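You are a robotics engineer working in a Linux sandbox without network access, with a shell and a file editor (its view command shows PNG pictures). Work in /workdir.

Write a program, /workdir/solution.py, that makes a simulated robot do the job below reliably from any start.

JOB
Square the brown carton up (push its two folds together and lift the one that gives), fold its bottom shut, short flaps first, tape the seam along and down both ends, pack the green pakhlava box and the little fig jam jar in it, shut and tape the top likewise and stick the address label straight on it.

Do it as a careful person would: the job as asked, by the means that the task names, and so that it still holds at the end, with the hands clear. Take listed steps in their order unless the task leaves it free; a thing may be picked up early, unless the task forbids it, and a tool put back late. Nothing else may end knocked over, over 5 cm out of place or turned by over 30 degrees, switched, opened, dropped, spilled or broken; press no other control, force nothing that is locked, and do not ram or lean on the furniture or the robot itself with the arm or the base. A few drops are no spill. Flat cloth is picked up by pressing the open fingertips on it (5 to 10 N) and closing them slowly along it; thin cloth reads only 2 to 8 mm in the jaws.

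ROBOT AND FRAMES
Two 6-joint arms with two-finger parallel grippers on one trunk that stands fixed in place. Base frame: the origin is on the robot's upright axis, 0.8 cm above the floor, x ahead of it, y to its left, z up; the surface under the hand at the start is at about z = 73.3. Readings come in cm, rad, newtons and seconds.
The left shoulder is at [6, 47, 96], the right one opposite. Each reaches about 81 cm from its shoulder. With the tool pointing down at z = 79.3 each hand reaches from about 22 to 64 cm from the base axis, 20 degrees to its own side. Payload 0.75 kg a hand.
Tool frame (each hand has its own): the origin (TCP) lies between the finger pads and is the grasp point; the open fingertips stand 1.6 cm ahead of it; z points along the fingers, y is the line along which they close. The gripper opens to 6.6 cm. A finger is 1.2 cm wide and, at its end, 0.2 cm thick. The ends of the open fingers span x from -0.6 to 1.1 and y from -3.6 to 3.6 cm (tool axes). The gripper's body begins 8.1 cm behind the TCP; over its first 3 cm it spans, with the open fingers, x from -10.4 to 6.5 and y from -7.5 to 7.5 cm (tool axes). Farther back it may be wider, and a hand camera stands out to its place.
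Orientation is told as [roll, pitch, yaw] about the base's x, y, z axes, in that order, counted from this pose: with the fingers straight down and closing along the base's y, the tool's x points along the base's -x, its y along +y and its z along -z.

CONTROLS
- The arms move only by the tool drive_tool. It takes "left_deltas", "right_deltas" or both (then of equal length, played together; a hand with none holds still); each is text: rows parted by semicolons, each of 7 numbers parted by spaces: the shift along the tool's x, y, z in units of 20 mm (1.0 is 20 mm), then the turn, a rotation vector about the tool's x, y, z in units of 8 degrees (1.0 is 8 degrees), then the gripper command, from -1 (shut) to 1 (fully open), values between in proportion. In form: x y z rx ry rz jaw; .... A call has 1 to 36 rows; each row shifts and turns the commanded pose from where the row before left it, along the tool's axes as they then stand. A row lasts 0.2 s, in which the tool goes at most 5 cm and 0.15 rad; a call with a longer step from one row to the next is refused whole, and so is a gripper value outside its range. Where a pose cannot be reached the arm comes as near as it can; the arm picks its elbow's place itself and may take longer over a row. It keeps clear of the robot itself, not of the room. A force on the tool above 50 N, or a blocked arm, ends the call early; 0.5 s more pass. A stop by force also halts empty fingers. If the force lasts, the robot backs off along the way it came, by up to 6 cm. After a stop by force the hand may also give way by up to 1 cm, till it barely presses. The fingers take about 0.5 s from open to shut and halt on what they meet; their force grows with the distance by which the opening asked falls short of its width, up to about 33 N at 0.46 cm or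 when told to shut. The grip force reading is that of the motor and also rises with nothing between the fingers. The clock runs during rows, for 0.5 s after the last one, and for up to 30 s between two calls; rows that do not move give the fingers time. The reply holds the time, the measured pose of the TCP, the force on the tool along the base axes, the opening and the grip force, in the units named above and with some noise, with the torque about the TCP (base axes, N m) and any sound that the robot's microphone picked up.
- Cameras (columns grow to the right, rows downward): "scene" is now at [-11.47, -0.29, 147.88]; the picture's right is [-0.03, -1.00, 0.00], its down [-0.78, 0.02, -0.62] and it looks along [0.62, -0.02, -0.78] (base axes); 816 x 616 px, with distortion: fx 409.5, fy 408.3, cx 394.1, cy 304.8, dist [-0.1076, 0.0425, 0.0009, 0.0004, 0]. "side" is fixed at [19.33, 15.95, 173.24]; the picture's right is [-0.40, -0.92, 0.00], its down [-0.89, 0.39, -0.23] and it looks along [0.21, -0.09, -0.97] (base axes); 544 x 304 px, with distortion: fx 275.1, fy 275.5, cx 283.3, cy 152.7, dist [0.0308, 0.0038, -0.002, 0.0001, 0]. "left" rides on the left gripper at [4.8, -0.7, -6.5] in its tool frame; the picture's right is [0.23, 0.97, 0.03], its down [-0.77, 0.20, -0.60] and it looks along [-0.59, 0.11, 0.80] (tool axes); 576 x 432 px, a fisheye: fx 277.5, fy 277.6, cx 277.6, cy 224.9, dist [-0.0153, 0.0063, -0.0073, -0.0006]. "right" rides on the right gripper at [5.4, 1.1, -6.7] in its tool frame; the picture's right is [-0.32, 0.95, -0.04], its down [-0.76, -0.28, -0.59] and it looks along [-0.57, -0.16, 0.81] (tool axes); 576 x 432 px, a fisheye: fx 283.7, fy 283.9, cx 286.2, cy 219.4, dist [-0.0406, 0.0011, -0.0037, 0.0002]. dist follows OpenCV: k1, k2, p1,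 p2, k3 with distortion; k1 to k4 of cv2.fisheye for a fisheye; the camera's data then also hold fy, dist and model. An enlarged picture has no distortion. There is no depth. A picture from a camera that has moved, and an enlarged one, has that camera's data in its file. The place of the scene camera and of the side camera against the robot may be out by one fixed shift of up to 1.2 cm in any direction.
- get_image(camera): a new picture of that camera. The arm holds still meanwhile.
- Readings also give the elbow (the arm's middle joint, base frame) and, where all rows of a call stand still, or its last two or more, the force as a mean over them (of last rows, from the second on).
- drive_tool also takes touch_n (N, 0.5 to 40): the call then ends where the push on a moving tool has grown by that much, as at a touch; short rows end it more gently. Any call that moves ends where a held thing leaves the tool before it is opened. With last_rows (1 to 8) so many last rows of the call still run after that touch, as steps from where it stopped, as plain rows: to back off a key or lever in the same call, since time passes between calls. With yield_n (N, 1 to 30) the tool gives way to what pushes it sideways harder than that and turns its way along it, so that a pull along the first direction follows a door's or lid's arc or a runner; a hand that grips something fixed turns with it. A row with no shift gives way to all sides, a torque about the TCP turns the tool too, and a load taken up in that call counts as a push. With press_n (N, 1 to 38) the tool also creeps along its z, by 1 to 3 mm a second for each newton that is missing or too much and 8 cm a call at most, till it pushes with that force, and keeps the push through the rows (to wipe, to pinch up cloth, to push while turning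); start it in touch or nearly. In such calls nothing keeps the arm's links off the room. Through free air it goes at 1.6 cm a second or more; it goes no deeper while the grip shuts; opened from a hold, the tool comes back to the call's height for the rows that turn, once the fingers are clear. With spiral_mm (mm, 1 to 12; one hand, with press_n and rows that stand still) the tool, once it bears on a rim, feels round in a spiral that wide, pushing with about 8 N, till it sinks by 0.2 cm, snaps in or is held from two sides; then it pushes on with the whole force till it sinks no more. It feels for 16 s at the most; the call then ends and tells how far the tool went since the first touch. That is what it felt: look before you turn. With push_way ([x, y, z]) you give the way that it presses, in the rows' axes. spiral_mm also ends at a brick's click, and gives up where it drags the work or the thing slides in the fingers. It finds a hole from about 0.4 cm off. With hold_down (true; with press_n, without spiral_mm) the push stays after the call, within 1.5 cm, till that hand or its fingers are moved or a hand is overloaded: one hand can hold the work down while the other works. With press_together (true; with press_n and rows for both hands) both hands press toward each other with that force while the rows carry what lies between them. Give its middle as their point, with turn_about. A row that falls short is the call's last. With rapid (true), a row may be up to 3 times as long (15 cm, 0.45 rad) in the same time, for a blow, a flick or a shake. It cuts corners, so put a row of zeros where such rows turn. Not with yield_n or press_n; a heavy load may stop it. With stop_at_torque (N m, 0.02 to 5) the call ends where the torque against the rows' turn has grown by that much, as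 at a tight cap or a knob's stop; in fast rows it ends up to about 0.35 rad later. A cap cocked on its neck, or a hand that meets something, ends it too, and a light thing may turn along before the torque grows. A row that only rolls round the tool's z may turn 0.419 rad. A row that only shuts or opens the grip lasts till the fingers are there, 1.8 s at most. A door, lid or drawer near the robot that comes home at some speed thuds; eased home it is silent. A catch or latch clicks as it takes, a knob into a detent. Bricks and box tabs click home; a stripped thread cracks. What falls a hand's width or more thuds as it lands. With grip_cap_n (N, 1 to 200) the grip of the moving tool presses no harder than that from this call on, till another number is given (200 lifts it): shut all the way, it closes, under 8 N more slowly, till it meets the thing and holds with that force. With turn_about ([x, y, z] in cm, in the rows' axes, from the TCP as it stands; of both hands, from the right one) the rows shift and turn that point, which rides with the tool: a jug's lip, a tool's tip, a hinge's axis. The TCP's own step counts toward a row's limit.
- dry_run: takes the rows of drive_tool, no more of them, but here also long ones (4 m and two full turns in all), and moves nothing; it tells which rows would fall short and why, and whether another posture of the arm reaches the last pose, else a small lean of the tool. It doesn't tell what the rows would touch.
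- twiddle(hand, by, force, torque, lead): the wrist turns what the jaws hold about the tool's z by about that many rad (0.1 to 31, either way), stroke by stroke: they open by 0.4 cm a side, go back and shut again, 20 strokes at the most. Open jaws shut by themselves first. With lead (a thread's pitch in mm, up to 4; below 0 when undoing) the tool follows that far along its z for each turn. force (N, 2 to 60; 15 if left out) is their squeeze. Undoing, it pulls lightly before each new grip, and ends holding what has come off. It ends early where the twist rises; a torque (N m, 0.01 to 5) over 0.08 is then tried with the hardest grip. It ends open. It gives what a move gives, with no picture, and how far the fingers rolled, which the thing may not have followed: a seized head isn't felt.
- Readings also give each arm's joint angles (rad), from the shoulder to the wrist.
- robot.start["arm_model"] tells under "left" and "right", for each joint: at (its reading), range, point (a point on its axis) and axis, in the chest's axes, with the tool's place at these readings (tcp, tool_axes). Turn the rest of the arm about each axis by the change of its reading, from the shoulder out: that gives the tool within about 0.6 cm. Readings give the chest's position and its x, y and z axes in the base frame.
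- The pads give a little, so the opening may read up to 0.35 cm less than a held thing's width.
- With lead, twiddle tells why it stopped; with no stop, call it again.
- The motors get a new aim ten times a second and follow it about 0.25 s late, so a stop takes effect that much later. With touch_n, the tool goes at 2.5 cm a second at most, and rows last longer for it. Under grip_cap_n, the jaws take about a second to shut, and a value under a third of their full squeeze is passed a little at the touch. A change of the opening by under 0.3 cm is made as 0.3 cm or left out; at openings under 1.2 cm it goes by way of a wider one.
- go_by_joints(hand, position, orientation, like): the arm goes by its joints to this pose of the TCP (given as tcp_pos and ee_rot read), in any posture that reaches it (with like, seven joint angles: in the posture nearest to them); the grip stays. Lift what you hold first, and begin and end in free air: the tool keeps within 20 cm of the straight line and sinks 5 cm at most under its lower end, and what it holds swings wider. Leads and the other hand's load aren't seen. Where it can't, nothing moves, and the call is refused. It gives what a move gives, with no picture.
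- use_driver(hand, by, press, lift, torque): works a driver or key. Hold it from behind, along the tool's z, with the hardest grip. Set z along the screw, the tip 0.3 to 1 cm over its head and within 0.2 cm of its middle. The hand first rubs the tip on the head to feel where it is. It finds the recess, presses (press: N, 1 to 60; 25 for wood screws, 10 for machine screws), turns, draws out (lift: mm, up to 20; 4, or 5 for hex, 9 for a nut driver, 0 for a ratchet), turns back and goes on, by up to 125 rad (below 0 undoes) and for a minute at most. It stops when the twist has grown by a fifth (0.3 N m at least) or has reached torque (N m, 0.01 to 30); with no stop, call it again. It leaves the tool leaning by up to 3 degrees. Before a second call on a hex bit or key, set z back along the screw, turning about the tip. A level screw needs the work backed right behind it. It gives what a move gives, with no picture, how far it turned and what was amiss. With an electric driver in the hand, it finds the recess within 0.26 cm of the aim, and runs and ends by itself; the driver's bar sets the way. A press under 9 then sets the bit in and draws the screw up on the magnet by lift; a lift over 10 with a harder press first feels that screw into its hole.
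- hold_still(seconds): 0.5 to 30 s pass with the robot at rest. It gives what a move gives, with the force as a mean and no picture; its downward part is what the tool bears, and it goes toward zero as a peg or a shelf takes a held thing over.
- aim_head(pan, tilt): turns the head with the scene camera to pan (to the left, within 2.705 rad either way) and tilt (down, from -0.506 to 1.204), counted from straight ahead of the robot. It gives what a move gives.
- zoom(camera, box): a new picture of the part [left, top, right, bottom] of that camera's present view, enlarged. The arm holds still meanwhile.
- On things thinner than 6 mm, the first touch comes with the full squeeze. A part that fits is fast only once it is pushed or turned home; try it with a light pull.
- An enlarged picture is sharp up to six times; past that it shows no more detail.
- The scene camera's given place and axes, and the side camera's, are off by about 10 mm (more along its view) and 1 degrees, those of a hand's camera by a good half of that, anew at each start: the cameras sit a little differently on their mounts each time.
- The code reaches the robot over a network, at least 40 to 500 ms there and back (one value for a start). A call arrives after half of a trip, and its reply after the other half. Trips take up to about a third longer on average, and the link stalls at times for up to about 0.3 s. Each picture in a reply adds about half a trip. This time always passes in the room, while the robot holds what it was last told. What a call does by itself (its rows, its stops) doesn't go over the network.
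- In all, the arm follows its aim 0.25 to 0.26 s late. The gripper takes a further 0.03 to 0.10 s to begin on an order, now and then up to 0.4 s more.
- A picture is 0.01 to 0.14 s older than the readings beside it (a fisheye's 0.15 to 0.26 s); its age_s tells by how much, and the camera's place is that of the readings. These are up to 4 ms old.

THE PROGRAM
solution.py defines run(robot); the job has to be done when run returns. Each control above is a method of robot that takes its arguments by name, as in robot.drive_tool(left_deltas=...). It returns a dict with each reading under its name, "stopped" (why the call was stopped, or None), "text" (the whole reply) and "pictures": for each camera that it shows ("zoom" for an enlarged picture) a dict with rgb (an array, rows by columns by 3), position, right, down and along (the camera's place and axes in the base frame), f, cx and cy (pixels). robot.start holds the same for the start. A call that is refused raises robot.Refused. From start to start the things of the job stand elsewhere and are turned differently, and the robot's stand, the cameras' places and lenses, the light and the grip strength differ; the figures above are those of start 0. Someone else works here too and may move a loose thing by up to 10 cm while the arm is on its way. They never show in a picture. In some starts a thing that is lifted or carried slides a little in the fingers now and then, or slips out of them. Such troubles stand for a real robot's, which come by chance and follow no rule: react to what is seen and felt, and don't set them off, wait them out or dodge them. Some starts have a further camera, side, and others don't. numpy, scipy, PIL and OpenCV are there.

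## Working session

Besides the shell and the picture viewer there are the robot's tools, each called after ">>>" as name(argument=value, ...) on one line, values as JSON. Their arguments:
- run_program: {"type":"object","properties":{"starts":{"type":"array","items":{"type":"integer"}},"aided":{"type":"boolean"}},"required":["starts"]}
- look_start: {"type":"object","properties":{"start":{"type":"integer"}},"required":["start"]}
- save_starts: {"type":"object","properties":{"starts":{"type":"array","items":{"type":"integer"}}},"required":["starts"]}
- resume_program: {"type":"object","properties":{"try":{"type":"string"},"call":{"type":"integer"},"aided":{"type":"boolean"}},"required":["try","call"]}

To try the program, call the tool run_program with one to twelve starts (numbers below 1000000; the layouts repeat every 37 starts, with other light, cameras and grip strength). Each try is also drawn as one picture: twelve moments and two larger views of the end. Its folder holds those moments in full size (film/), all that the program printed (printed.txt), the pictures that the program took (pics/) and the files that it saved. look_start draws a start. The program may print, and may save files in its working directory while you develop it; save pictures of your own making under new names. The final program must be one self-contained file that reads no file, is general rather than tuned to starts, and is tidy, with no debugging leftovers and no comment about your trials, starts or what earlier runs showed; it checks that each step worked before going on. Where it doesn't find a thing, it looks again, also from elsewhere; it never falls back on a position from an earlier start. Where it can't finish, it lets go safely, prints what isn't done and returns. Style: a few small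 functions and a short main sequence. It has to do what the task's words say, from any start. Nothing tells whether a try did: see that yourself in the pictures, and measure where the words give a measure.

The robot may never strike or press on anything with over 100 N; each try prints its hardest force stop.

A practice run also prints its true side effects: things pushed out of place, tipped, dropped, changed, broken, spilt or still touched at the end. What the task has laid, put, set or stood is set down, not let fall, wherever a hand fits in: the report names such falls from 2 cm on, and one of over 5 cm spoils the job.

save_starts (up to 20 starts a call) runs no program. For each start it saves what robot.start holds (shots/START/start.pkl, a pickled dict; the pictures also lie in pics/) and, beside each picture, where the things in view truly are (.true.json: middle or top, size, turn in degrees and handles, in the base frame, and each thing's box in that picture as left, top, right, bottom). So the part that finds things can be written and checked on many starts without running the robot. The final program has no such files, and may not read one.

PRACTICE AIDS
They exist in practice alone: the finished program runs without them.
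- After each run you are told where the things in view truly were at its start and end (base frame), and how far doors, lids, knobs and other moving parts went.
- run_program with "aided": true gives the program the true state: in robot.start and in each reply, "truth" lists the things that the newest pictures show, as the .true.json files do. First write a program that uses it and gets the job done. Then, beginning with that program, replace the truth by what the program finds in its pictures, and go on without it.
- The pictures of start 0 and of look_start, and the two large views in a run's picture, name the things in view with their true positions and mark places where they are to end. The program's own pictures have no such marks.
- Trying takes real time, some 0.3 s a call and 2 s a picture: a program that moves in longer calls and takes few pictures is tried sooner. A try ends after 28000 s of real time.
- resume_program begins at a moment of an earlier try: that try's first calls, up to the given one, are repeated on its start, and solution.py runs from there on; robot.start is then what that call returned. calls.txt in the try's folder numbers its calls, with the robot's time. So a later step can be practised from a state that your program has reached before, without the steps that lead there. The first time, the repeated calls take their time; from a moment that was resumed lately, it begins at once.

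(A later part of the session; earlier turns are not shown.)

```bash
cd /workdir && cat src/a_geometry.py src/b_arms.py src/c_things.py
```

```text
"""Erects, packs, tapes and labels a carton with two arms.

Lengths are in cm, angles in degrees, forces in newtons; poses are 4 x 4 matrices, alone or stacked.
A hand's pose is that of the point between its fingertips. A carton's frame has x along its
length, from the left hand's end to the right hand's, y away from the robot and z up.
"""
from collections import namedtuple
from contextlib import suppress

import cv2
import numpy as np
from numpy.linalg import inv, norm
from scipy.optimize import differential_evolution, least_squares, lsq_linear
from scipy.spatial.transform import Rotation


class Trouble(Exception):
    """A step did not come out as it should."""


class OutOfReach(Trouble):
    """An arm could not take a pose."""


# ------------------------------------------------------------------ geometry

X, Y, Z = range(3)


def sin(angle):
    return np.sin(np.radians(angle))


def cos(angle):
    return np.cos(np.radians(angle))


def atan(y, x):
    return np.degrees(np.arctan2(y, x))


def wrap(angle, period=360):
    return (angle + period / 2) % period - period / 2


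def shift(x=0.0, y=0.0, z=0.0):
    offset = np.stack(np.broadcast_arrays(x, y, z), -1)
    frame = np.tile(np.eye(4), offset.shape[:-1] + (1, 1))
    frame[..., :3, 3] = offset
    return frame


def spin(axis, angle):
    frame, i, j = np.tile(np.eye(4), np.shape(angle) + (1, 1)), (axis + 1) % 3, (axis + 2) % 3
    frame[..., i, i] = frame[..., j, j] = cos(angle)
    frame[..., j, i], frame[..., i, j] = sin(angle), -sin(angle)
    return frame


def spot(x, y, z, yaw):
    return shift(x, y, z) @ spin(Z, yaw)


def aim(x, y, z, bearing, dip, roll=0):
    """A hand at (x, y, z) that points along the bearing and down by dip, its camera underneath."""
    return spot(x, y, z, bearing) @ spin(Y, 90 + np.asarray(dip)) @ spin(Z, roll)


def place(frame):
    return frame[..., :3, 3]


def yaw_of(frame):
    return atan(frame[..., 1, 0], frame[..., 0, 0])


def carried(frame, points):
    return np.asarray(points, float) @ np.swapaxes(frame[..., :3, :3], -1, -2) + frame[..., None, :3, 3]


def difference(goal, frame):
    """Shift and rotation vector, in base axes, that take frame to goal."""
    turn = Rotation.from_matrix(goal[..., :3, :3] @ np.swapaxes(frame[..., :3, :3], -1, -2))
    return np.concatenate([place(goal) - place(frame), turn.as_rotvec(degrees=True)], -1)


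def moved(frame, step):
    result = shift(*step[:3]) @ frame
    result[:3, :3] = Rotation.from_rotvec(step[3:], degrees=True).as_matrix() @ frame[:3, :3]
    return result


def grid(*axes):
    return [values.ravel() for values in np.meshgrid(*axes)]


def corners(size):
    return np.column_stack(grid((-0.5, 0.5), (-0.5, 0.5), (0, 1))) * size


def drum(radius, bottom, top):
    angles, heights = grid(np.arange(0, 360, 15), (bottom, top))
    return np.column_stack([radius * cos(angles), radius * sin(angles), heights])


Block = namedtuple("Block", "frame size")  # stands on its frame's origin


def clearance(balls, blocks):
    """The least gap between balls (x, y, z, radius) and blocks."""
    least = np.full(balls.shape[:-2], np.inf)
    for frame, size in blocks:
        beyond = abs(carried(inv(frame @ shift(z=size[2] / 2)), balls[..., :3])) - np.divide(size, 2)
        gaps = norm(np.maximum(beyond, 0), axis=-1) + np.minimum(beyond.max(-1), 0) - balls[..., 3]
        least = np.minimum(least, gaps.min(-1))
    return least


def balls_at(frame, balls):
    centres = carried(frame, balls[:, :3])
    return np.concatenate([centres, np.broadcast_to(balls[:, 3:], centres.shape[:-1] + (1,))], -1)


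# ------------------------------------------------------------------ the arms' build

HANDS = LEFT, RIGHT = "left", "right"
SIDES = {LEFT: 1, RIGHT: -1}
SHOULDER = {LEFT: shift(6, 47, 96), RIGHT: shift(6, -47, 96)}
JOINT_SIGNS = {LEFT: np.array([-1, 1, 1, -1, 1, -1]), RIGHT: np.ones(6)}
LOWEST, HIGHEST = np.array([[-165, -95, 40, -166, -97, -166], [165, 62, 168, 166, 118, 166]])
STRIDE = 8  # the most that a joint turns in one row
UPPER_ARM, ELBOW_OFFSET, FOREARM = 30, 5.955, 30
WRIST_TO_TIPS, TIPS_TO_TCP = shift(0.35, 0, 21.52), shift(-0.35, 0, -1.55)
STIFFNESS = np.radians([70, 265, 227, 78, 45, 10.4])  # N m for each degree
SAG = np.array([0, 0.15, 0.155, 0.57, 0.29, 0])  # degrees for each N m of weight
FRICTION = np.array([0.115, 0.17, 0.17, 0.115, 0.23, 0.14])
LOAD_FRICTION = np.array([0, 0.08, 0.08, 0.23, 0, 0])
PLATFORM = Block(shift(-12), (60, 140, 83.3))
BODY = [Block(shift(6, 47), (20, 20, 100)), Block(shift(6, -47), (20, 20, 100)), Block(shift(-18), (20, 30, 160))]
HAND_BALLS = np.array(
    [(x, y, -10, 1.3) for x in (-1.2, 0.6) for y in (-6.2, -3.7, -1.2, 1.2, 3.7, 6.2)]
    + [(5, 0, -9.6, 1.1), (-8.5, 0, -13.6, 2.9), (-1.3, 0, -13, 2.9), (-0.3, 0, -17, 3), (-0.3, 0, -21.5, 3.4)])


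def hand_balls(jaw):
    fingers = [(0, side * (jaw / 2 + 0.2 * radius), -depth, radius)
               for side in (-1, 1) for depth, radius in ((0.5, 0.5), (2, 1), (4, 1.7), (6.5, 2.4))]
    return np.vstack([fingers, HAND_BALLS])


def links(hand, joints):
    """The frames of the elbow, the wrist and the fingertips."""
    q = np.moveaxis(joints, -1, 0)
    elbow = SHOULDER[hand] @ spin(Z, q[0]) @ spin(Y, q[1]) @ shift(ELBOW_OFFSET, 0, UPPER_ARM)
    wrist = elbow @ spin(Y, q[2]) @ shift(z=FOREARM)
    return elbow, wrist, wrist @ spin(Z, q[3]) @ spin(Y, q[4]) @ spin(Z, q[5]) @ WRIST_TO_TIPS


def postures(hand, pose):
    """Both sets of joint angles for a pose, and the room that each has to spare, roughly in cm."""
    x, y, z = np.moveaxis(place(inv(SHOULDER[hand]) @ pose @ inv(WRIST_TO_TIPS)), -1, 0)
    upper, kink, span = np.hypot(UPPER_ARM, ELBOW_OFFSET), atan(ELBOW_OFFSET, UPPER_ARM), norm([x, y, z], axis=0)
    bend = np.degrees(np.arccos(np.clip((span ** 2 - upper ** 2 - FOREARM ** 2) / (2 * upper * FOREARM), -1, 1)))
    lean = atan(np.hypot(x, y), z) - atan(FOREARM * sin(bend), upper + FOREARM * cos(bend))
    w = spin(Y, -lean - bend) @ spin(Z, -atan(y, x)) @ pose
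    one = np.stack([atan(y, x), lean - kink, bend + kink, atan(w[..., 1, 2], w[..., 0, 2]),
                    atan(norm(w[..., :2, 2], axis=-1), w[..., 2, 2]), atan(w[..., 2, 1], -w[..., 2, 0])], -1)
    both = np.stack([one, wrap(one * [1, 1, 1, 1, -1, 1] + [0, 0, 0, 180, 0, 180])])
    room = np.minimum(both - LOWEST, HIGHEST - both)[..., [1, 3, 4, 5]].min(-1) / 2
    return both, np.minimum(room, np.minimum(59 - span, span - 16))


def jacobian(hand, joints, point=np.eye(4)):
    poses = links(hand, joints + 0.01 * np.eye(7, 6))[2] @ point
    return poses[6], difference(poses[:6], poses[6]).T / 0.01


def past_straight_wrist(before, after):
    """The least change to the joints by which a row has the wrist straight neither halfway nor at its end."""
    bend = next(bend for bend in (0, 0.4, -0.4, 0.8, -0.8, 1.3, -1.3) if min(abs(after[4] + bend), abs(before[4] + after[4] + bend) / 2) > 0.39)
    return bend * np.eye(6)[4]


def weight_torques(hand, joints, load):
    elbow, wrist, tips = (place(frame)[:, 2] for frame in links(hand, joints + 0.01 * np.eye(7, 6)))
    energy = 0.0981 * (0.7 * elbow + 0.92 * wrist + (0.28 + load) * tips)
    return (energy[:6] - energy[6]) / np.radians(0.01)


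# ------------------------------------------------------------------ moving the arms

Way = namedtuple("Way", "poses jaw push", defaults=(None, 0))  # jaw: opening; push: force in base axes
Load = namedtuple("Load", "name thing grip mass balls nose", defaults=[np.eye(4)])  # grip, nose: in the thing's frame
NO_LOAD = Load(None, None, np.eye(4), 0, np.empty((0, 4)))
ROW_TIME, ROWS_PER_CALL, WIDE_OPEN = 0.2, 36, 6.6


class Arm:
    """One arm: what it was last told, and how to tell it more."""

    def __init__(self, hand, reply):
        self.hand, self.load = hand, NO_LOAD
        self.zeros = np.zeros(6)  # what the joints' readings are out by
        self.read(reply)
        self.jaw = self.opening
        self.start_anew()

    def read(self, reply):
        self.measured = np.degrees(np.delete(reply[f"{self.hand}_joint angles"], 2)) * JOINT_SIGNS[self.hand] + self.zeros
        self.at, self.opening = links(self.hand, self.measured)[2], reply[f"{self.hand}_gripper_width"]

    @property
    def nose(self):
        """Where the hand, or what it holds, meets the work; in the hand's frame."""
        return inv(self.load.grip) @ self.load.nose

    def tcp(self, joints):
        """The pose that the robot reads at these joint angles."""
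        return links(self.hand, joints - self.zeros)[2] @ TIPS_TO_TCP

    def start_anew(self, lead=0):
        self.pose, self.joints, self.lead, self.sent = self.at, self.measured, lead, self.tcp(self.measured + lead)
        self.push, self.trend, self.adrift = np.zeros(3), np.zeros(6), True

    def balls(self, joints, jaw):
        elbow, wrist, tips = links(self.hand, joints)
        forearm = np.array([(0, 0, -depth, 4) for depth in range(5, 31, 5)])
        return np.concatenate([balls_at(tips, hand_balls(jaw)), balls_at(wrist, forearm),
                               balls_at(tips @ inv(self.load.grip), self.load.balls)], -2)

    def follow(self, pose, before):
        """Joint angles within a stride of those before. Where these can't give the pose, the hand leans about its nose."""
        lowest = LOWEST + np.array([0, 0, 20, 0, 0, 0]) * self.load.mass  # a loaded arm should not stretch
        weights, joints = np.array([1, 1, 1, 0.07, 0.07, 0.07]), np.clip(before, lowest, HIGHEST)
        bounds = np.clip([joints - STRIDE, joints + STRIDE], lowest, HIGHEST)
        for _ in range(3):
            now, slopes = jacobian(self.hand, joints, self.nose)
            terms = np.vstack([slopes * weights[:, None], 0.003 * np.eye(6)])
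            wanted = np.concatenate([difference(pose @ self.nose, now) * weights, 0.003 * (before - joints)])
            joints = joints + lsq_linear(terms, wanted, bounds - joints, "bvls").x
        return joints

    def row(self, joints, jaw, push):
        """The row that leads to these joint angles, allowing for sag, friction and the wanted push."""
        self.trend, before = np.clip(self.trend + (joints - self.joints) / 0.17, -1, 1), self.joints + self.lead
        self.joints, self.jaw, self.push = joints, jaw, push
        self.pose, slopes = links(self.hand, joints)[2], jacobian(self.hand, joints, self.nose)[1]
        weight = weight_torques(self.hand, joints, self.load.mass)
        lead = weight * SAG + self.trend * (FRICTION + abs(weight) * LOAD_FRICTION)
        lead += np.degrees(push @ slopes[:3]) / 100 / STIFFNESS
        self.lead = lead + past_straight_wrist(before - self.zeros, joints + lead - self.zeros)
        step = difference(inv(self.sent) @ self.tcp(joints + self.lead), np.eye(4))
        step = np.round(step / max(1, norm(step[:3]) / 4.9, norm(step[3:]) / 8.5), 3)
        self.sent = self.sent @ moved(np.eye(4), step)
        return " ".join(f"{value:.6f}" for value in (*step[:3] / 2, *step[3:] / 8, np.clip(2 * jaw / WIDE_OPEN - 1, -1, 1)))

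    def posture_for(self, poses):
        """Joint angles for the first of the poses from which the others are followed best."""
        between = [moved(a, part * difference(b, a)) for a, b in zip(poses, poses[1:]) for part in np.arange(0, 1, 0.2)]
        both, room = postures(self.hand, np.array([*between, poses[-1]]))
        turning = abs(np.diff(both, axis=1)).sum((1, 2)) + abs(both[:, 0] - self.joints).sum(1) / 2
        joints = both[np.argmin(turning + abs(both[:, 0, [3, 5]]).sum(1) - 400 * np.minimum(room, 0).mean(1)), 0]
        for _ in range(3):
            joints = self.follow(poses[0], joints)
        return joints

    def route(self, goal, jaw, blocks, other):
        """A path of joint angles to the goal, straight or by one waypoint, clear of blocks and the other arm."""
        spread = np.linspace(0, 1, 300)[:, None] ** 0.5 * [25, 25, 25, 50, 40, 50]
        vias = (self.joints + goal) / 2 + np.random.default_rng(0).normal(size=spread.shape) * spread
        best = None
        for batch in np.split(np.clip(vias, LOWEST, HIGHEST), [1, 60, 120, 180, 240]):
            paths = np.concatenate([np.linspace(self.joints, batch, 16)[:-1], np.linspace(batch, goal, 16)])
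            balls = self.balls(paths, jaw)
            gaps = np.minimum(clearance(balls, blocks), gap_between(balls, other))
            gone, left = (norm(balls - balls[end], axis=-1).max(-1) for end in (0, -1))
            wanted = np.minimum(3, np.minimum(gaps[0] + gone / 8, gaps[-1] + left / 8) - 0.5)
            lack = np.maximum(wanted - gaps, 0).max(0)
            costs = 300 * lack + norm(np.diff(balls, axis=0), axis=-1).max(-1).sum(0)
            pick = costs.argmin()
            if best is None or costs[pick] < best[0]:
                best = costs[pick], lack[pick], paths[:, pick]
            if best[1] < 0.1:
                break
        if best[1] > 2:
            raise Trouble(f"the {self.hand} arm finds no free way")
        return best[2]

    def paced(self, path):
        """The path at one set of joint angles for each row."""
        poses = links(self.hand, path)[2]
        steps = difference(poses[1:], poses[:-1])
        rows = np.max([abs(np.diff(path, axis=0)).max(1) / STRIDE, norm(steps[:, :3], axis=1) / 4,
                       norm(steps[:, 3:], axis=1) / 7.5], 0) * (1.4 if self.load.name else 1)
        clock = np.cumsum([0, *rows])
        ticks = np.linspace(0, clock[-1], int(clock[-1]) + 2)[1:]
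        return np.column_stack([np.interp(ticks, clock, joint) for joint in path.T])


def gap_between(balls, others):
    a, b = balls[..., :, None, :], others[..., None, :, :]
    return (norm(a[..., :3] - b[..., :3], axis=-1) - a[..., 3] - b[..., 3]).min((-1, -2))


def padded(values, length):
    return [values[min(i, len(values) - 1)] for i in range(length)]


class Arms(dict):
    """Both arms, by hand."""

    def __init__(self, robot):
        super().__init__({hand: Arm(hand, robot.start) for hand in HANDS})
        self.robot, self.report = robot, ""

    def call(self, control, **arguments):
        reply = getattr(self.robot, control)(**arguments)
        self.report = reply["text"]
        halted = reply["stopped"] or "out of reach" in self.report
        for arm in self.values():
            arm.read(reply)
            if halted:
                arm.start_anew(0 if reply["stopped"] else arm.lead)
        if halted:
            raise Trouble(reply["stopped"]) if reply["stopped"] else OutOfReach("a pose was out of reach")

    def play(self, tracks, **options):
        length = max(map(len, tracks.values()))
        for first in range(0, length, ROWS_PER_CALL):
            rows = {f"{hand}_deltas": ";".join(self[hand].row(*state) for state in padded(track, length)[first:][:ROWS_PER_CALL])
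                    for hand, track in tracks.items()}
            self.call("drive_tool", **rows, **options)

    def spaced(self, ways, speed):
        """For each row along the ways, each hand's pose, opening and push."""
        stops = {}
        for hand, way in ways.items():
            arm, poses = self[hand], np.reshape(way.poses, (-1, 4, 4))
            jaws = np.broadcast_to(arm.jaw if way.jaw is None else way.jaw, len(poses))
            stops[hand] = [(arm.pose, arm.jaw, arm.push), *zip(poses, jaws, np.broadcast_to(way.push, (len(poses), 3)))]
        length = max(map(len, stops.values()))
        for i in range(length - 1):
            legs = {hand: padded(stops[hand], length)[i:i + 2] for hand in ways}
            steps = {hand: difference(end[0], begin[0]) for hand, (begin, end) in legs.items()}
            seconds = max(max(norm(step[:3]) / speed, norm(step[3:]) / min(5 * speed, 34)) for step in steps.values())
            for part in np.linspace(0, 1, int(seconds / ROW_TIME) + 2)[1:]:
                yield {hand: (moved(begin[0], part * steps[hand]), *(a + part * (b - a) for a, b in zip(begin[1:], end[1:])))
                       for hand, (begin, end) in legs.items()}

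    def glide(self, ways, speed=8):
        """Moves the hands in step and in straight lines through the poses of their ways."""
        joints = {hand: self[hand].follow(self[hand].pose, self[hand].measured) for hand in ways}
        tracks = {hand: [] for hand in ways}
        for goals in self.spaced(ways, speed):
            for _ in range(20):
                before = dict(joints)
                for hand, (pose, jaw, push) in goals.items():
                    joints[hand] = self[hand].follow(pose, before[hand])
                    tracks[hand].append((joints[hand], jaw, push))
                if all(abs(joints[hand] - before[hand]).max() < STRIDE - 0.01 for hand in ways):
                    break
            for hand in ways:
                if norm(place((links(hand, joints[hand])[2] - goals[hand][0]) @ self[hand].nose)) > 1:
                    raise OutOfReach(f"the work is out of the {hand} hand's reach")
        self.play(tracks)

    def move(self, hand, poses, jaw=None, push=0, speed=8):
        self.glide({hand: Way(poses, jaw, push)}, speed)

    def insist(self, ways):
        """Goes pose by pose against a resistance, each time aiming farther by what was missing."""
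        leads = {hand: place(self[hand].pose - self[hand].at) for hand in ways}
        for i in range(max(len(way.poses) for way in ways.values())):
            goals = {hand: way.poses[min(i, len(way.poses) - 1)] for hand, way in ways.items()}
            self.glide({hand: Way(shift(*leads[hand]) @ goals[hand]) for hand in ways}, speed=5)
            for hand in ways:
                lead = leads[hand] + place(goals[hand] - self[hand].at)
                leads[hand] = lead / max(1, norm(lead) / 4)

    def travel(self, ways, blocks):
        """Takes the hands through free air to the first poses of their ways."""
        standing = {hand: arm.balls(arm.joints, arm.jaw) for hand, arm in self.items()}
        tracks = {}
        for hand, way in ways.items():
            arm, other = self[hand], RIGHT if hand == LEFT else LEFT
            jaw = arm.jaw if way.jaw is None else way.jaw
            goal = arm.posture_for(np.reshape(way.poses, (-1, 4, 4)))
            path = arm.paced(arm.route(goal, max(jaw, arm.jaw), blocks, standing[other]))
            tracks[hand] = [(joints, width, np.zeros(3)) for joints, width in zip(path, np.linspace(arm.jaw, jaw, len(path) + 1)[1:])]
            standing[hand] = arm.balls(goal, jaw)
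        length = max(map(len, tracks.values()))
        sweeps = [self[hand].balls(np.array([state[0] for state in padded(track, length)]), WIDE_OPEN) for hand, track in tracks.items()]
        together = len(sweeps) == 1 or gap_between(*sweeps).min() > 2
        for group in [tracks] if together else [dict([item]) for item in tracks.items()]:
            self.sweep(group)
        for hand in ways:
            if self[hand].adrift or abs(self[hand].measured - self[hand].joints).max() > 60 or norm(place(self[hand].pose - self[hand].at)) > 1:
                self.settle(self[hand])

    def sweep(self, tracks):
        """Plays tracks through free air. Rows may fail where a wrist is straight; that place is passed by the joints."""
        try:
            self.play(tracks)
        except OutOfReach:
            hand, track = max(tracks.items(), key=lambda item: len(item[1]))
            reached = norm(difference(links(hand, np.array([state[0] for state in track]))[2], self[hand].at), axis=1).argmin()
            tracks = {hand: track[reached + 2:] or track[-1:] for hand, track in tracks.items()}
            for hand, track in tracks.items():
                self[hand].row(*track[0])
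                self.settle(self[hand])
            self.play(tracks)

    def settle(self, arm):
        """In free air: gives the robot the arm's pose and posture outright, for the rows to count from."""
        arm.sent, arm.lead, arm.adrift = arm.tcp(arm.joints), 0, False
        angles = Rotation.from_matrix((arm.sent @ spin(Y, 180))[:3, :3]).as_euler("xyz")
        self.call("go_by_joints", hand=arm.hand, position=place(arm.sent).tolist(), orientation=angles.tolist(),
                  like=np.insert(np.radians(arm.joints) * JOINT_SIGNS[arm.hand], 2, 0).tolist())
        self.move(arm.hand, arm.pose)

    def grip(self, hand, jaw, force=200):
        """Opens or shuts the fingers and returns the opening that they come to."""
        arm = self[hand]
        self.play({hand: [(arm.joints, jaw, arm.push)] * 3}, grip_cap_n=force)
        return arm.opening

    def wait(self, seconds):
        self.call("hold_still", seconds=seconds)


# ------------------------------------------------------------------ the things of the job

BOX, JAR, GUN, LABEL, CARTON = "green pakhlava box", "little fig jam jar", "red tape gun", "address label", "brown carton"
SIZES = {BOX: (12, 5.5, 3.35), JAR: (4.5, 4.5, 5), GUN: (30.7, 12.5, 5.8), LABEL: (7.6, 11.4, 0)}  # the jar's is its lid's width
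LONG, SHORT, WALL, FLAP, CARD = 22, 15, 10.1, 7.7, 0.4  # the carton's inner sizes
END, SIDE, FOLD = LONG / 2 + CARD, SHORT / 2 + CARD, (LONG + SHORT) / 2
BOTTOM_NEAR, BOTTOM_UP, TOP_NEAR, TOP_UP = range(1, 5)  # the carton's stances, a quarter turn apart
MIDDLE_HEIGHT = {BOTTOM_NEAR: SIDE, BOTTOM_UP: WALL / 2 + FLAP + 0.1, TOP_NEAR: SIDE, TOP_UP: WALL / 2 + 0.2}
BOTTOM, TOP = range(2)
SHORT_FLAPS, LONG_FLAPS = slice(0, 2), slice(2, 4)  # of an end's left, right, far and near flap
ROLLER = shift(14.15, -5.05, 2.9)  # in the frame of the gun as it lies, x from its handle forward
GUN_PARTS = [Block(shift(-8.9, -1.75), (13, 2.4, 4.7)), Block(shift(3.55, 0.65), (11, 7.5, 5.8)),
             Block(shift(3.55, 0.65), (7.5, 11, 5.8)), Block(shift(12, -3.5), (7, 6, 5.8))]
GUN_BALLS = np.array([(-13.5, -1.75, 2.9, 2.2), (-9.5, -1.75, 2.9, 2.2), (13.5, -4.3, 2.9, 2.9)]
                     + [(3.55 + 3 * cos(angle), 0.65 + 3 * sin(angle), 2.9, 2.9) for angle in range(0, 360, 60)])
# The red handle and hub, then the roll and the roller with the blade.
GUN_OUTLINE = [corners((12.7, 1.9, 3.2)) + (-8.95, -1.8, 1.3), drum(3.7, 5.3, 5.4) + (3.55, 0.65, 0),
               drum(5.5, 0.5, 5.3) + (3.55, 0.65, 0), np.vstack([drum(1.2, 0.5, 5.3) + (14.15, -5.05, 0), drum(0.1, 0.5, 5.3) + (12.5, -2.7, 0)])]
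FEEDER = Block(shift(0, 2.6, -7.5), (12, 11.8, 7.5))  # in the frame of the label
FEEDER_OUTLINE = corners((11.7, 10.8, 7.5)) + (0, 3, -7.5)


def carton_parts(stance, angle, flaps):
    """The corners of the carton's body and of each flap, from the table under its middle; angle is that between its walls."""
    lean, depth = SHORT / 2 * cos(angle), SHORT / 2 * sin(angle)
    middle = shift(z=depth + CARD if stance % 2 else MIDDLE_HEIGHT[stance]) @ spin(X, -90 * stance)
    walls = middle @ spot([-LONG / 2, LONG / 2, -lean, lean], [0, 0, depth, -depth], 0, [270 - angle, 90 - angle, 90, -90])
    sheets = np.array([corners((CARD, width, 1)) + (CARD / 2, 0, 0) for width in (SHORT, SHORT, LONG, LONG)])
    parts = [np.vstack(carried(walls, (sheets - (0, 0, 0.5)) * (1, 1, WALL)))]
    for end, angles in ((-1, flaps[BOTTOM, [0, 1, 3, 2]]), (1, flaps[TOP])):
        hinges = walls @ shift(z=end * (WALL / 2 - np.array([CARD, CARD, 0, 0]))) @ spin(Y, -end * angles)
        parts += list(carried(hinges, sheets * (1, 0.96, end * FLAP)))
    return parts


class Job:
    """The robot and all that is known of the work."""

    def __init__(self, robot):
        self.robot, self.arms = robot, Arms(robot)
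        self.table = 74  # to within a cm or two, until it is measured
        self.grey = self.edge = None  # the table's colour and near edge
        self.lens, self.mount = None, np.eye(4)  # the scene camera, and its true place against the stated one
        self.things, self.limits = {}, []
        self.carton, self.stance, self.angle, self.flaps = None, BOTTOM_NEAR, 2, np.zeros((2, 4))
        self.work_spot = self.pack_spot = self.gun_home = None
        self.failures = 0  # of the present step

    @property
    def rim(self):
        """The carton's frame at the upper edge of its walls."""
        return self.carton @ shift(z=MIDDLE_HEIGHT[self.stance] + WALL / 2)

    @property
    def flat(self):
        """The frame that the lying carton would have if it sank flat."""
        return self.carton @ shift(SHORT / 2 * (1 - cos(self.angle)))

    @property
    def upper_end(self):
        return TOP if self.stance == TOP_UP else BOTTOM

    @property
    def upper_flaps(self):
        return self.flaps[self.upper_end]

    def blocks(self, *names):
        found = []
        for name in names:
            if name == CARTON and self.carton is not None:
                extent = abs(np.vstack(carton_parts(self.stance, self.angle, self.flaps))).max(0)
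                found.append(Block(self.carton, extent * (2, 2, 1)))
            elif name in self.things:
                thing = self.things[name]
                parts = {GUN: GUN_PARTS, LABEL: [FEEDER, Block(shift(), thing.size)]}.get(name, [Block(shift(), thing.size)])
                found += [Block(thing.frame @ part.frame, part.size) for part in parts]
        return found

    def travel(self, ways):
        room = [Block(shift(), (300, 300, self.table)), PLATFORM, *BODY, *self.limits]
        self.arms.travel(ways, room + self.blocks(CARTON, *self.things))

    def park(self, *hands):
        self.travel({hand: Way(aim(42, 34 * SIDES[hand] - 4, self.table + 32, -20 * SIDES[hand], 45)) for hand in hands or HANDS})
```

```bash
cd /workdir && sed -n 305,340p src/e_steps.py; cat src/d_vision.py
```

```text
    turned, goal = 90 * quarters * parts, job.work_spot @ shift(z=after[Z] - 1)
    rolled = {hand: best_roll(hand) for hand in HANDS}
    close_in(job, CARTON, lambda carton: clamp(carton @ shift(*before) @ shift(z=[5, 5, 5]), turned[::3], 3, 0))
    start = job.carton @ shift(*before)
    arms.glide(clamp(start, 0, 2, 0), speed=10)
    arms.glide(clamp(start @ shift(z=[0, 0]), 0, np.array([0.3, 0]), np.array([[0], [10]])), speed=4)
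    swing = np.array([moved(start, part * difference(goal, start)) for part in parts])
    place(swing)[:, Z] = job.table + before[Z] * cos(turned) + after[Z] * sin(turned) + 2
    arms.glide(clamp(swing, turned, 0, 10), speed=5)
    arms.glide(clamp(goal, turned[-1], 0, 10), speed=4)
    arms.glide(clamp(goal @ shift(z=[0.3, 6]), turned[-1], np.array([2, 3]), 0), speed=7)
    job.carton, job.stance = job.work_spot @ shift(0, -after[Y]), job.stance + quarters


def turn_to(job, stance):
    if job.failures:
        find_stance(job, stance - 1, stance)
    if job.stance != stance:
        tumble(job, 1)
        find_stance(job, stance - 1, stance)
    if job.stance != stance:
        raise Trouble("the carton did not turn over")


def fetch_back(job):
    """Carries the carton back to the work spot if it has been moved off it."""
    offset = difference(find(job, CARTON), job.work_spot)
    if norm(offset[:3]) > 5.5 or norm(offset[3:]) > 16:
        tumble(job, 0)


def fold_short_flaps(job):
    """Both hands push at once, so that the carton stays put, and a little off the middle, which keeps it square."""
    arms = job.arms
    fetch_back(job)
    close_in(job, CARTON, lambda _: pair(job.rim, lambda k: above(at_short_flap(k, np.array([-25, 50, 110])), 4), AJAR))
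# ------------------------------------------------------------------ pictures

Picture = namedtuple("Picture", "rgb frame focus centre grey")  # grey: the table's colour
# Colours: the least and the most hue, saturation and brightness, all against the table's.
BROWN, RED = ((20, 0.17, -1.3), (85, 0.62, 0.4)), ((-35, 0.5, -1.2), (30, 3, 0.7))
GREEN, YELLOW = ((110, 0.25, -1.7), (180, 3, 0.4)), ((63, 0.55, -1), (100, 3, 0.6))
DARK, WARM = ((-180, 0, -5), (180, 0.5, -0.38)), ((-35, 0.22, -1.2), (85, 3, 0.7))
FINGER = np.array([(side * x, y, -depth) for depth, x, thickness in ((0, 0.5, 0.1), (0.3, 0.6, 0.11), (5.7, 2.4, 1.9))
                   for side in (-1, 1) for y in (0, thickness)])


def camera_frame(shot):
    return np.vstack([np.transpose([shot[key] for key in ("right", "down", "along", "position")]), [0, 0, 0, 1]])


def blur(image, sigma):
    return cv2.GaussianBlur(np.float32(image), (0, 0), sigma)


def look(job, point, half):
    """An enlarged picture from the scene camera, about 2 * half wide at the point."""
    lens, (x, y, depth) = job.lens, carried(inv(camera_frame(job.lens) @ job.mount), [point])[0]
    middle = np.array([x, y]) / depth * lens["f"] * (1 + lens["dist"][0] * (x * x + y * y) / depth ** 2)
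    size = np.array(lens["rgb"].shape[1::-1]) - 1
    reach = np.minimum(half * lens["f"] / depth * np.array([1, 0.75]), size / 2)
    middle = np.clip(middle + (lens["cx"], lens["cy"]), reach, size - reach)
    shot = job.robot.zoom(camera="scene", box=[int(edge) for edge in (*middle - reach, *middle + reach)])["pictures"]["zoom"]
    return Picture(blur(shot["rgb"], 1), camera_frame(shot) @ job.mount, shot["f"], (shot["cx"], shot["cy"]), job.grey)


def look_at(job, name):
    frame, size = job.blocks(CARTON)[0] if name == CARTON else job.things[name]
    return look(job, place(frame @ shift(z=size[Z] / 2)), 19 if max(size) < 20 else 32)


def overview(job):
    return look(job, (45, -10, job.table), 72)


def look_by_hand(job, hand):
    """An enlarged picture from a hand's camera, whose place is corrected by where the fingertips show."""
    arm, shot = job.arms[hand], job.robot.zoom(camera=hand, box=[96, 16, 480, 304])["pictures"]["zoom"]
    rgb, frame = blur(shot["rgb"], 1), arm.at @ TIPS_TO_TCP @ inv(arm.tcp(arm.measured)) @ camera_frame(shot)
    picture, errors = Picture(rgb, frame, shot["f"], (shot["cx"], shot["cy"]), table_colour(rgb)), []
    for tip, pixel in see_fingertips(picture, arm, 25):
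        known, ray = place(arm.at @ shift(*tip) - frame), rays(picture, pixel)
        errors.append(known - ray * (known @ ray) / (ray @ ray))
    return picture._replace(frame=shift(*np.mean(errors, 0)) @ frame) if errors else picture


def seen_from(frame, picture):
    return picture._replace(frame=inv(frame) @ picture.frame)


def project(picture, points):
    view = (np.asarray(points) - place(picture.frame)) @ picture.frame[:3, :3]
    return view[..., :2] / np.maximum(view[..., 2:], 1) * picture.focus + picture.centre


def rays(picture, pixels):
    return np.insert((pixels - np.array(picture.centre)) / picture.focus, 2, 1, axis=-1) @ picture.frame[:3, :3].T


def level_with(picture, pixel, height):
    """The point at that height which the pixel shows."""
    ray = rays(picture, pixel)
    return place(picture.frame) + ray * (height - place(picture.frame)[Z]) / ray[Z]


def colours_at(picture, xs, ys, zs):
    pixels = np.clip(project(picture, np.column_stack(grid(xs, ys, zs))), 0, np.array(picture.rgb.shape[1::-1]) - 1)
    return picture.rgb[tuple(np.int32(pixels).T[::-1])]


def table_colour(colours):
    return np.median(colours[colours.min(-1) >= np.median(colours.min(-1))], 0)


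def tints(picture):
    red, green, blue = np.moveaxis(np.log((picture.rgb + 4) / (picture.grey + 4)), -1, 0)
    return np.dstack([atan(green - blue, red - green), np.hypot(green - blue, red - green), np.max([red, green, blue], 0)])


def evidence(job, picture, colour):
    """1 where the picture shows the colour, -1 where it is plain, and near 0 where the colour could be hidden."""
    tint = tints(picture)
    plain = (tint[..., 1] < 0.17) * np.interp(tint[..., 2], [-0.9, -0.5], [0, 1])
    across = np.cross(place(job.edge - picture.frame), job.edge[:3, Y])
    over_table = rays(picture, np.dstack(np.indices(plain.shape)[::-1])) @ across > 0
    return np.float32(np.where(cv2.inRange(tint, *np.array(colour)) * over_table, 1, -np.maximum(plain, 0.1)))


def silhouette(picture, parts, holes=()):
    """Where the picture would show these convex parts."""
    canvas = np.zeros(picture.rgb.shape[:2], np.float32)
    for i, part in enumerate([*parts, *holes]):
        cv2.fillConvexPoly(canvas, cv2.convexHull(np.int32(project(picture, part) * 16)), float(i < len(parts)), shift=4)
    return canvas


def match(image, shape, pixel, offset, size, sigma, reach):
    """How far the shape's outline around the pixel is shifted in the image, and its contrast there."""
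    edges = cv2.getRectSubPix(blur(shape, sigma) - blur(shape, 2 * sigma), (size, size), pixel.tolist())
    edges *= np.outer(np.hanning(size), np.hanning(size)) ** 0.5
    edges /= np.where(edges > 0, edges[edges > 0].sum(), -edges[edges < 0].sum()) + 1e-3
    contrast = cv2.matchTemplate(cv2.getRectSubPix(image, (size + 2 * reach,) * 2, (pixel + offset).tolist()), edges, cv2.TM_CCORR)
    return offset + np.subtract(cv2.minMaxLoc(contrast)[3], reach), contrast.max()


def best_fit(signs, shape_for, spans):
    """The changes, each within its span, with which the shape best covers the evidence."""
    def cost(shares):
        return 100 * shares @ shares - np.sum(shape_for(*shares * spans) * signs)

    return spans * differential_evolution(cost, [(-1, 1)] * len(spans), x0=np.zeros(len(spans)), popsize=6, maxiter=40,
                                          recombination=0.9, tol=0, polish=False, seed=0).x


def see_fingertips(picture, arm, reach):
    """Each open fingertip that shows clearly within so many pixels of its place: that place in the hand, and its pixel."""
    dark = -np.log(np.clip(picture.rgb.max(2), 60, 130))
    fingers = silhouette(seen_from(arm.at, picture), [(FINGER + (0, arm.opening / 2, 0)) * (1, side, 1) for side in (-1, 1)])
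    rough, _ = match(dark, fingers, project(picture, place(arm.at)), 0, 341, 4, reach)
    for tip in np.array([(0, side * (arm.opening / 2 + 0.05), 0) for side in (-1, 1)]):
        pixel = project(picture, place(arm.at @ shift(*tip)))
        offset, contrast = match(dark, fingers, pixel, rough, 51, 1, 22)
        if contrast > 0.25:
            yield tip, pixel + offset


# ------------------------------------------------------------------ finding things

# outline: gives the parts that have the thing's colour, and the holes in them, for values near one of the guesses
Model = namedtuple("Model", "name frame outline guesses spans")
# The colour that tells a thing (the label by its feeder), how far to either side its turn is sought, and the least contrast.
LOOKS = {CARTON: (BROWN, 45, 0.7), GUN: (RED, 180, 0.85), BOX: (GREEN, 90, 1), JAR: (YELLOW, 0, 1), LABEL: (DARK, 60, 1)}


def carton_model(job, stance):
    def outline(angle, *upper_flaps):
        flaps = job.flaps.copy()
        flaps[job.upper_end] = upper_flaps
        return carton_parts(stance, max(angle, 2), flaps), []

    angles = range(2, 120, 22) if stance == BOTTOM_NEAR else [job.angle]
    spans = [15 * (job.flaps[BOTTOM].min() < 30)] + [0 if stance % 2 else 14] * 4
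    return Model(CARTON, job.carton, outline, [(angle, *job.upper_flaps) for angle in angles], spans)


def thing_model(job, name, leeway):
    def outline(width, height):
        size = job.things[name].size * (width, width, height)
        if name == LABEL:
            return [FEEDER_OUTLINE], [corners(size)]
        return {GUN: GUN_OUTLINE[:2], BOX: [corners(size)], JAR: [drum(0.5, 0.79, 1.12) * size[X]]}[name], []

    return Model(name, job.things[name].frame, outline, [(1, 1)], [leeway, leeway * (name == BOX)])


def locate(job, picture, model):
    """Seeks a thing all over the picture. Returns the contrast along its outline, its frame and the outline's values."""
    def shape(frame, values):
        return silhouette(seen_from(frame, picture), *model.outline(*values))

    def at_pixel(turn, values):
        middle = np.vstack(model.outline(*values)[0]).mean(0)
        height = job.table + middle[Z] + FEEDER.size[Z] * (model.name == LABEL)
        return spot(*level_with(picture, pixel, height), yaw_of(model.frame) + turn) @ shift(*-middle), values

    def changed(x, y, yaw, *changes):
        return rough[0] @ spot(x, y, 0, yaw), np.add(rough[1], changes)

    colour, turns, _ = LOOKS[model.name]
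    signs, pixel = evidence(job, picture, colour), np.array(picture.rgb.shape[1::-1]) / 2
    options = [(turn, values) for turn in range(-turns, turns + 1, 15) for values in model.guesses]
    for reach in (380, 50):
        scale = picture.focus / max(norm(place(at_pixel(*options[0])[0] - picture.frame)), 10)
        found = [(*match(signs, shape(*at_pixel(*option)), pixel, 0, 701, 0.6 * scale, reach), option) for option in options]
        offset, _, option = max(found, key=lambda result: result[1])
        pixel = pixel + offset
    rough = at_pixel(*option)
    frame, values = changed(*best_fit(signs, lambda *changes: shape(*changed(*changes)), [1.5, 1.5, min(turns, 14), *model.spans]))
    return match(signs, shape(frame, values), pixel, 0, 901, 0.2 * scale, 0)[1], frame, values


def views(job, model):
    """Pictures in which to seek a thing: as the arms stand, with the arms out of the way, and from a hand above it."""
    hand = LEFT if place(model.frame)[Y] > 0 else RIGHT
    yield look_at(job, model.name)
    if model.name in (BOX, JAR) and norm(place(job.arms[hand].at - model.frame)) < 20:
        yield look_by_hand(job, hand)
    job.park()
    yield overview(job)
    job.travel({hand: Way(spot(*place(model.frame), -25 * SIDES[hand]) @ aim(-9, 0, 20, 0, 90), WIDE_OPEN)})
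    yield look_by_hand(job, hand)


def find(job, name, leeway=0):
    """Takes note of where the thing now is and returns its frame; leeway is how much its size may be out by."""
    model = carton_model(job, job.stance) if name == CARTON else thing_model(job, name, leeway)
    for picture in views(job, model):
        contrast, frame, values = locate(job, picture, model)
        if contrast > LOOKS[name][2]:
            if name == CARTON:
                job.carton, job.angle = frame, max(values[0], 2)
            else:
                job.things[name] = Block(frame, job.things[name].size * values[[0, 0, 1]])
            return frame
    raise Trouble(f"the {name} is not to be seen")


def find_stance(job, *stances):
    picture = look_at(job, CARTON)
    job.stance = max(stances, key=lambda stance: locate(job, picture, carton_model(job, stance))[0])
    find(job, CARTON)


def find_table(job):
    """Takes note of the table's colour and its near edge."""
    def edge(x, yaw):
        return spot(26 + x, -5, job.table, yaw)

    def top(x, yaw):
        return silhouette(picture, [[*carried(edge(x, yaw), [(0, -45, 0), (0, 45, 0)]), (50, -50, job.table), (50, 40, job.table)]])

    picture = overview(job)
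    job.grey = table_colour(colours_at(picture, np.arange(33, 67), np.arange(-60, 50), job.table))
    job.edge = edge(*best_fit(np.sign(tints(picture._replace(grey=job.grey))[..., 2] + 0.45), top, [11, 12]))


def find_gun_in_hand(job):
    """Takes note of how the gun has slid and drooped between the pads."""
    def slid(x, z, droop):
        return arm.at @ shift(x, 0, z - 1.5) @ spin(Y, droop) @ shift(z=1.5) @ inv(arm.load.grip)

    def shape(*changes):
        return silhouette(seen_from(slid(*changes), picture), GUN_OUTLINE)

    arm = job.arms[RIGHT]
    picture = look(job, place(slid(0, 0, 0)), 23)
    arm.load = arm.load._replace(grip=inv(slid(*best_fit(evidence(job, picture, WARM), shape, [2.5, 2.5, 30]))) @ arm.at)


# ------------------------------------------------------------------ checking the work


def confirm_flaps(job, which, angle):
    """Takes note of the angle that upper flaps were bent to, unless one of them still shows where it stood."""
    before = job.flaps.copy()
    job.upper_flaps[which] = angle
    find(job, CARTON)
    picture = look_at(job, CARTON)
    signs, picture = evidence(job, picture, BROWN), seen_from(job.carton, picture)
    covered = silhouette(picture, carton_parts(job.stance, job.angle, job.flaps))
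    for part in carton_parts(job.stance, job.angle, before):
        if np.sum(signs[silhouette(picture, [part]) > covered] - 0.5) > 400:
            job.flaps = before
            raise Trouble("a flap did not stay as it was bent")


def is_packed(job, name):
    job.park()
    find(job, CARTON)
    picture = look_at(job, CARTON)
    opening = silhouette(seen_from(job.rim, picture), [corners((LONG, SHORT, 0))])
    return blur(opening * evidence(job, picture, LOOKS[name][0]) > 0, 10).max() > 0.45


def shows_tape(picture, xs, zs):
    """Whether the seam's line is redder there than the card to either side of it."""
    near, middle, far = (np.log(np.median(colours_at(picture, xs, y + np.linspace(-0.8, 0.8, 9), zs), 0) + 4) for y in (-4.8, 0, 4.8))
    return (middle - (near + far) / 2) @ (2, -1, 0) > 0.08


def check_tape(job):
    """The scene camera sees the seam and the left end wall, the right hand's camera the right one."""
    job.park(LEFT)
    find(job, CARTON)
    scene = seen_from(job.rim, look_at(job, CARTON))
    job.travel({RIGHT: Way(job.rim @ aim(END + 7, -5, 1, 130, 22, -90), WIDE_OPEN)})
    if not all(shows_tape(scene, (x - 1, x, x + 1), 0.2) for x in (-8, 0, 8)):
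        raise Trouble("the tape does not cover the seam")
    ends = {-END: scene, END: seen_from(job.rim, look_by_hand(job, RIGHT))}
    if not all(shows_tape(picture, x, (z - 0.3, z, z + 0.3)) for x, picture in ends.items() for z in (-1.5, -3)):
        raise Trouble("the tape does not run down both ends")


def check_label(job, seat):
    def shape(x, y, yaw):
        return silhouette(seen_from(seat @ spot(x, y, 0, yaw), picture), [corners(SIZES[LABEL])])

    find(job, CARTON)
    picture = seen_from(job.rim, look_at(job, CARTON))
    card = np.median(colours_at(picture, range(-8, 9), (-4.5, -5.5), 0), 0)
    white = np.sign(picture.rgb - 1.3 * card)[..., 2] * silhouette(picture, [corners((2 * END, 2 * SIDE, CARD))])
    x, y, yaw = best_fit(white, shape, [4, 4, 30])
    if np.average(white, weights=shape(x, y, yaw)) < 0.4:
        raise Trouble("the label does not lie on the carton")
    if abs(yaw) > 8:
        raise Trouble("the label is askew")
```

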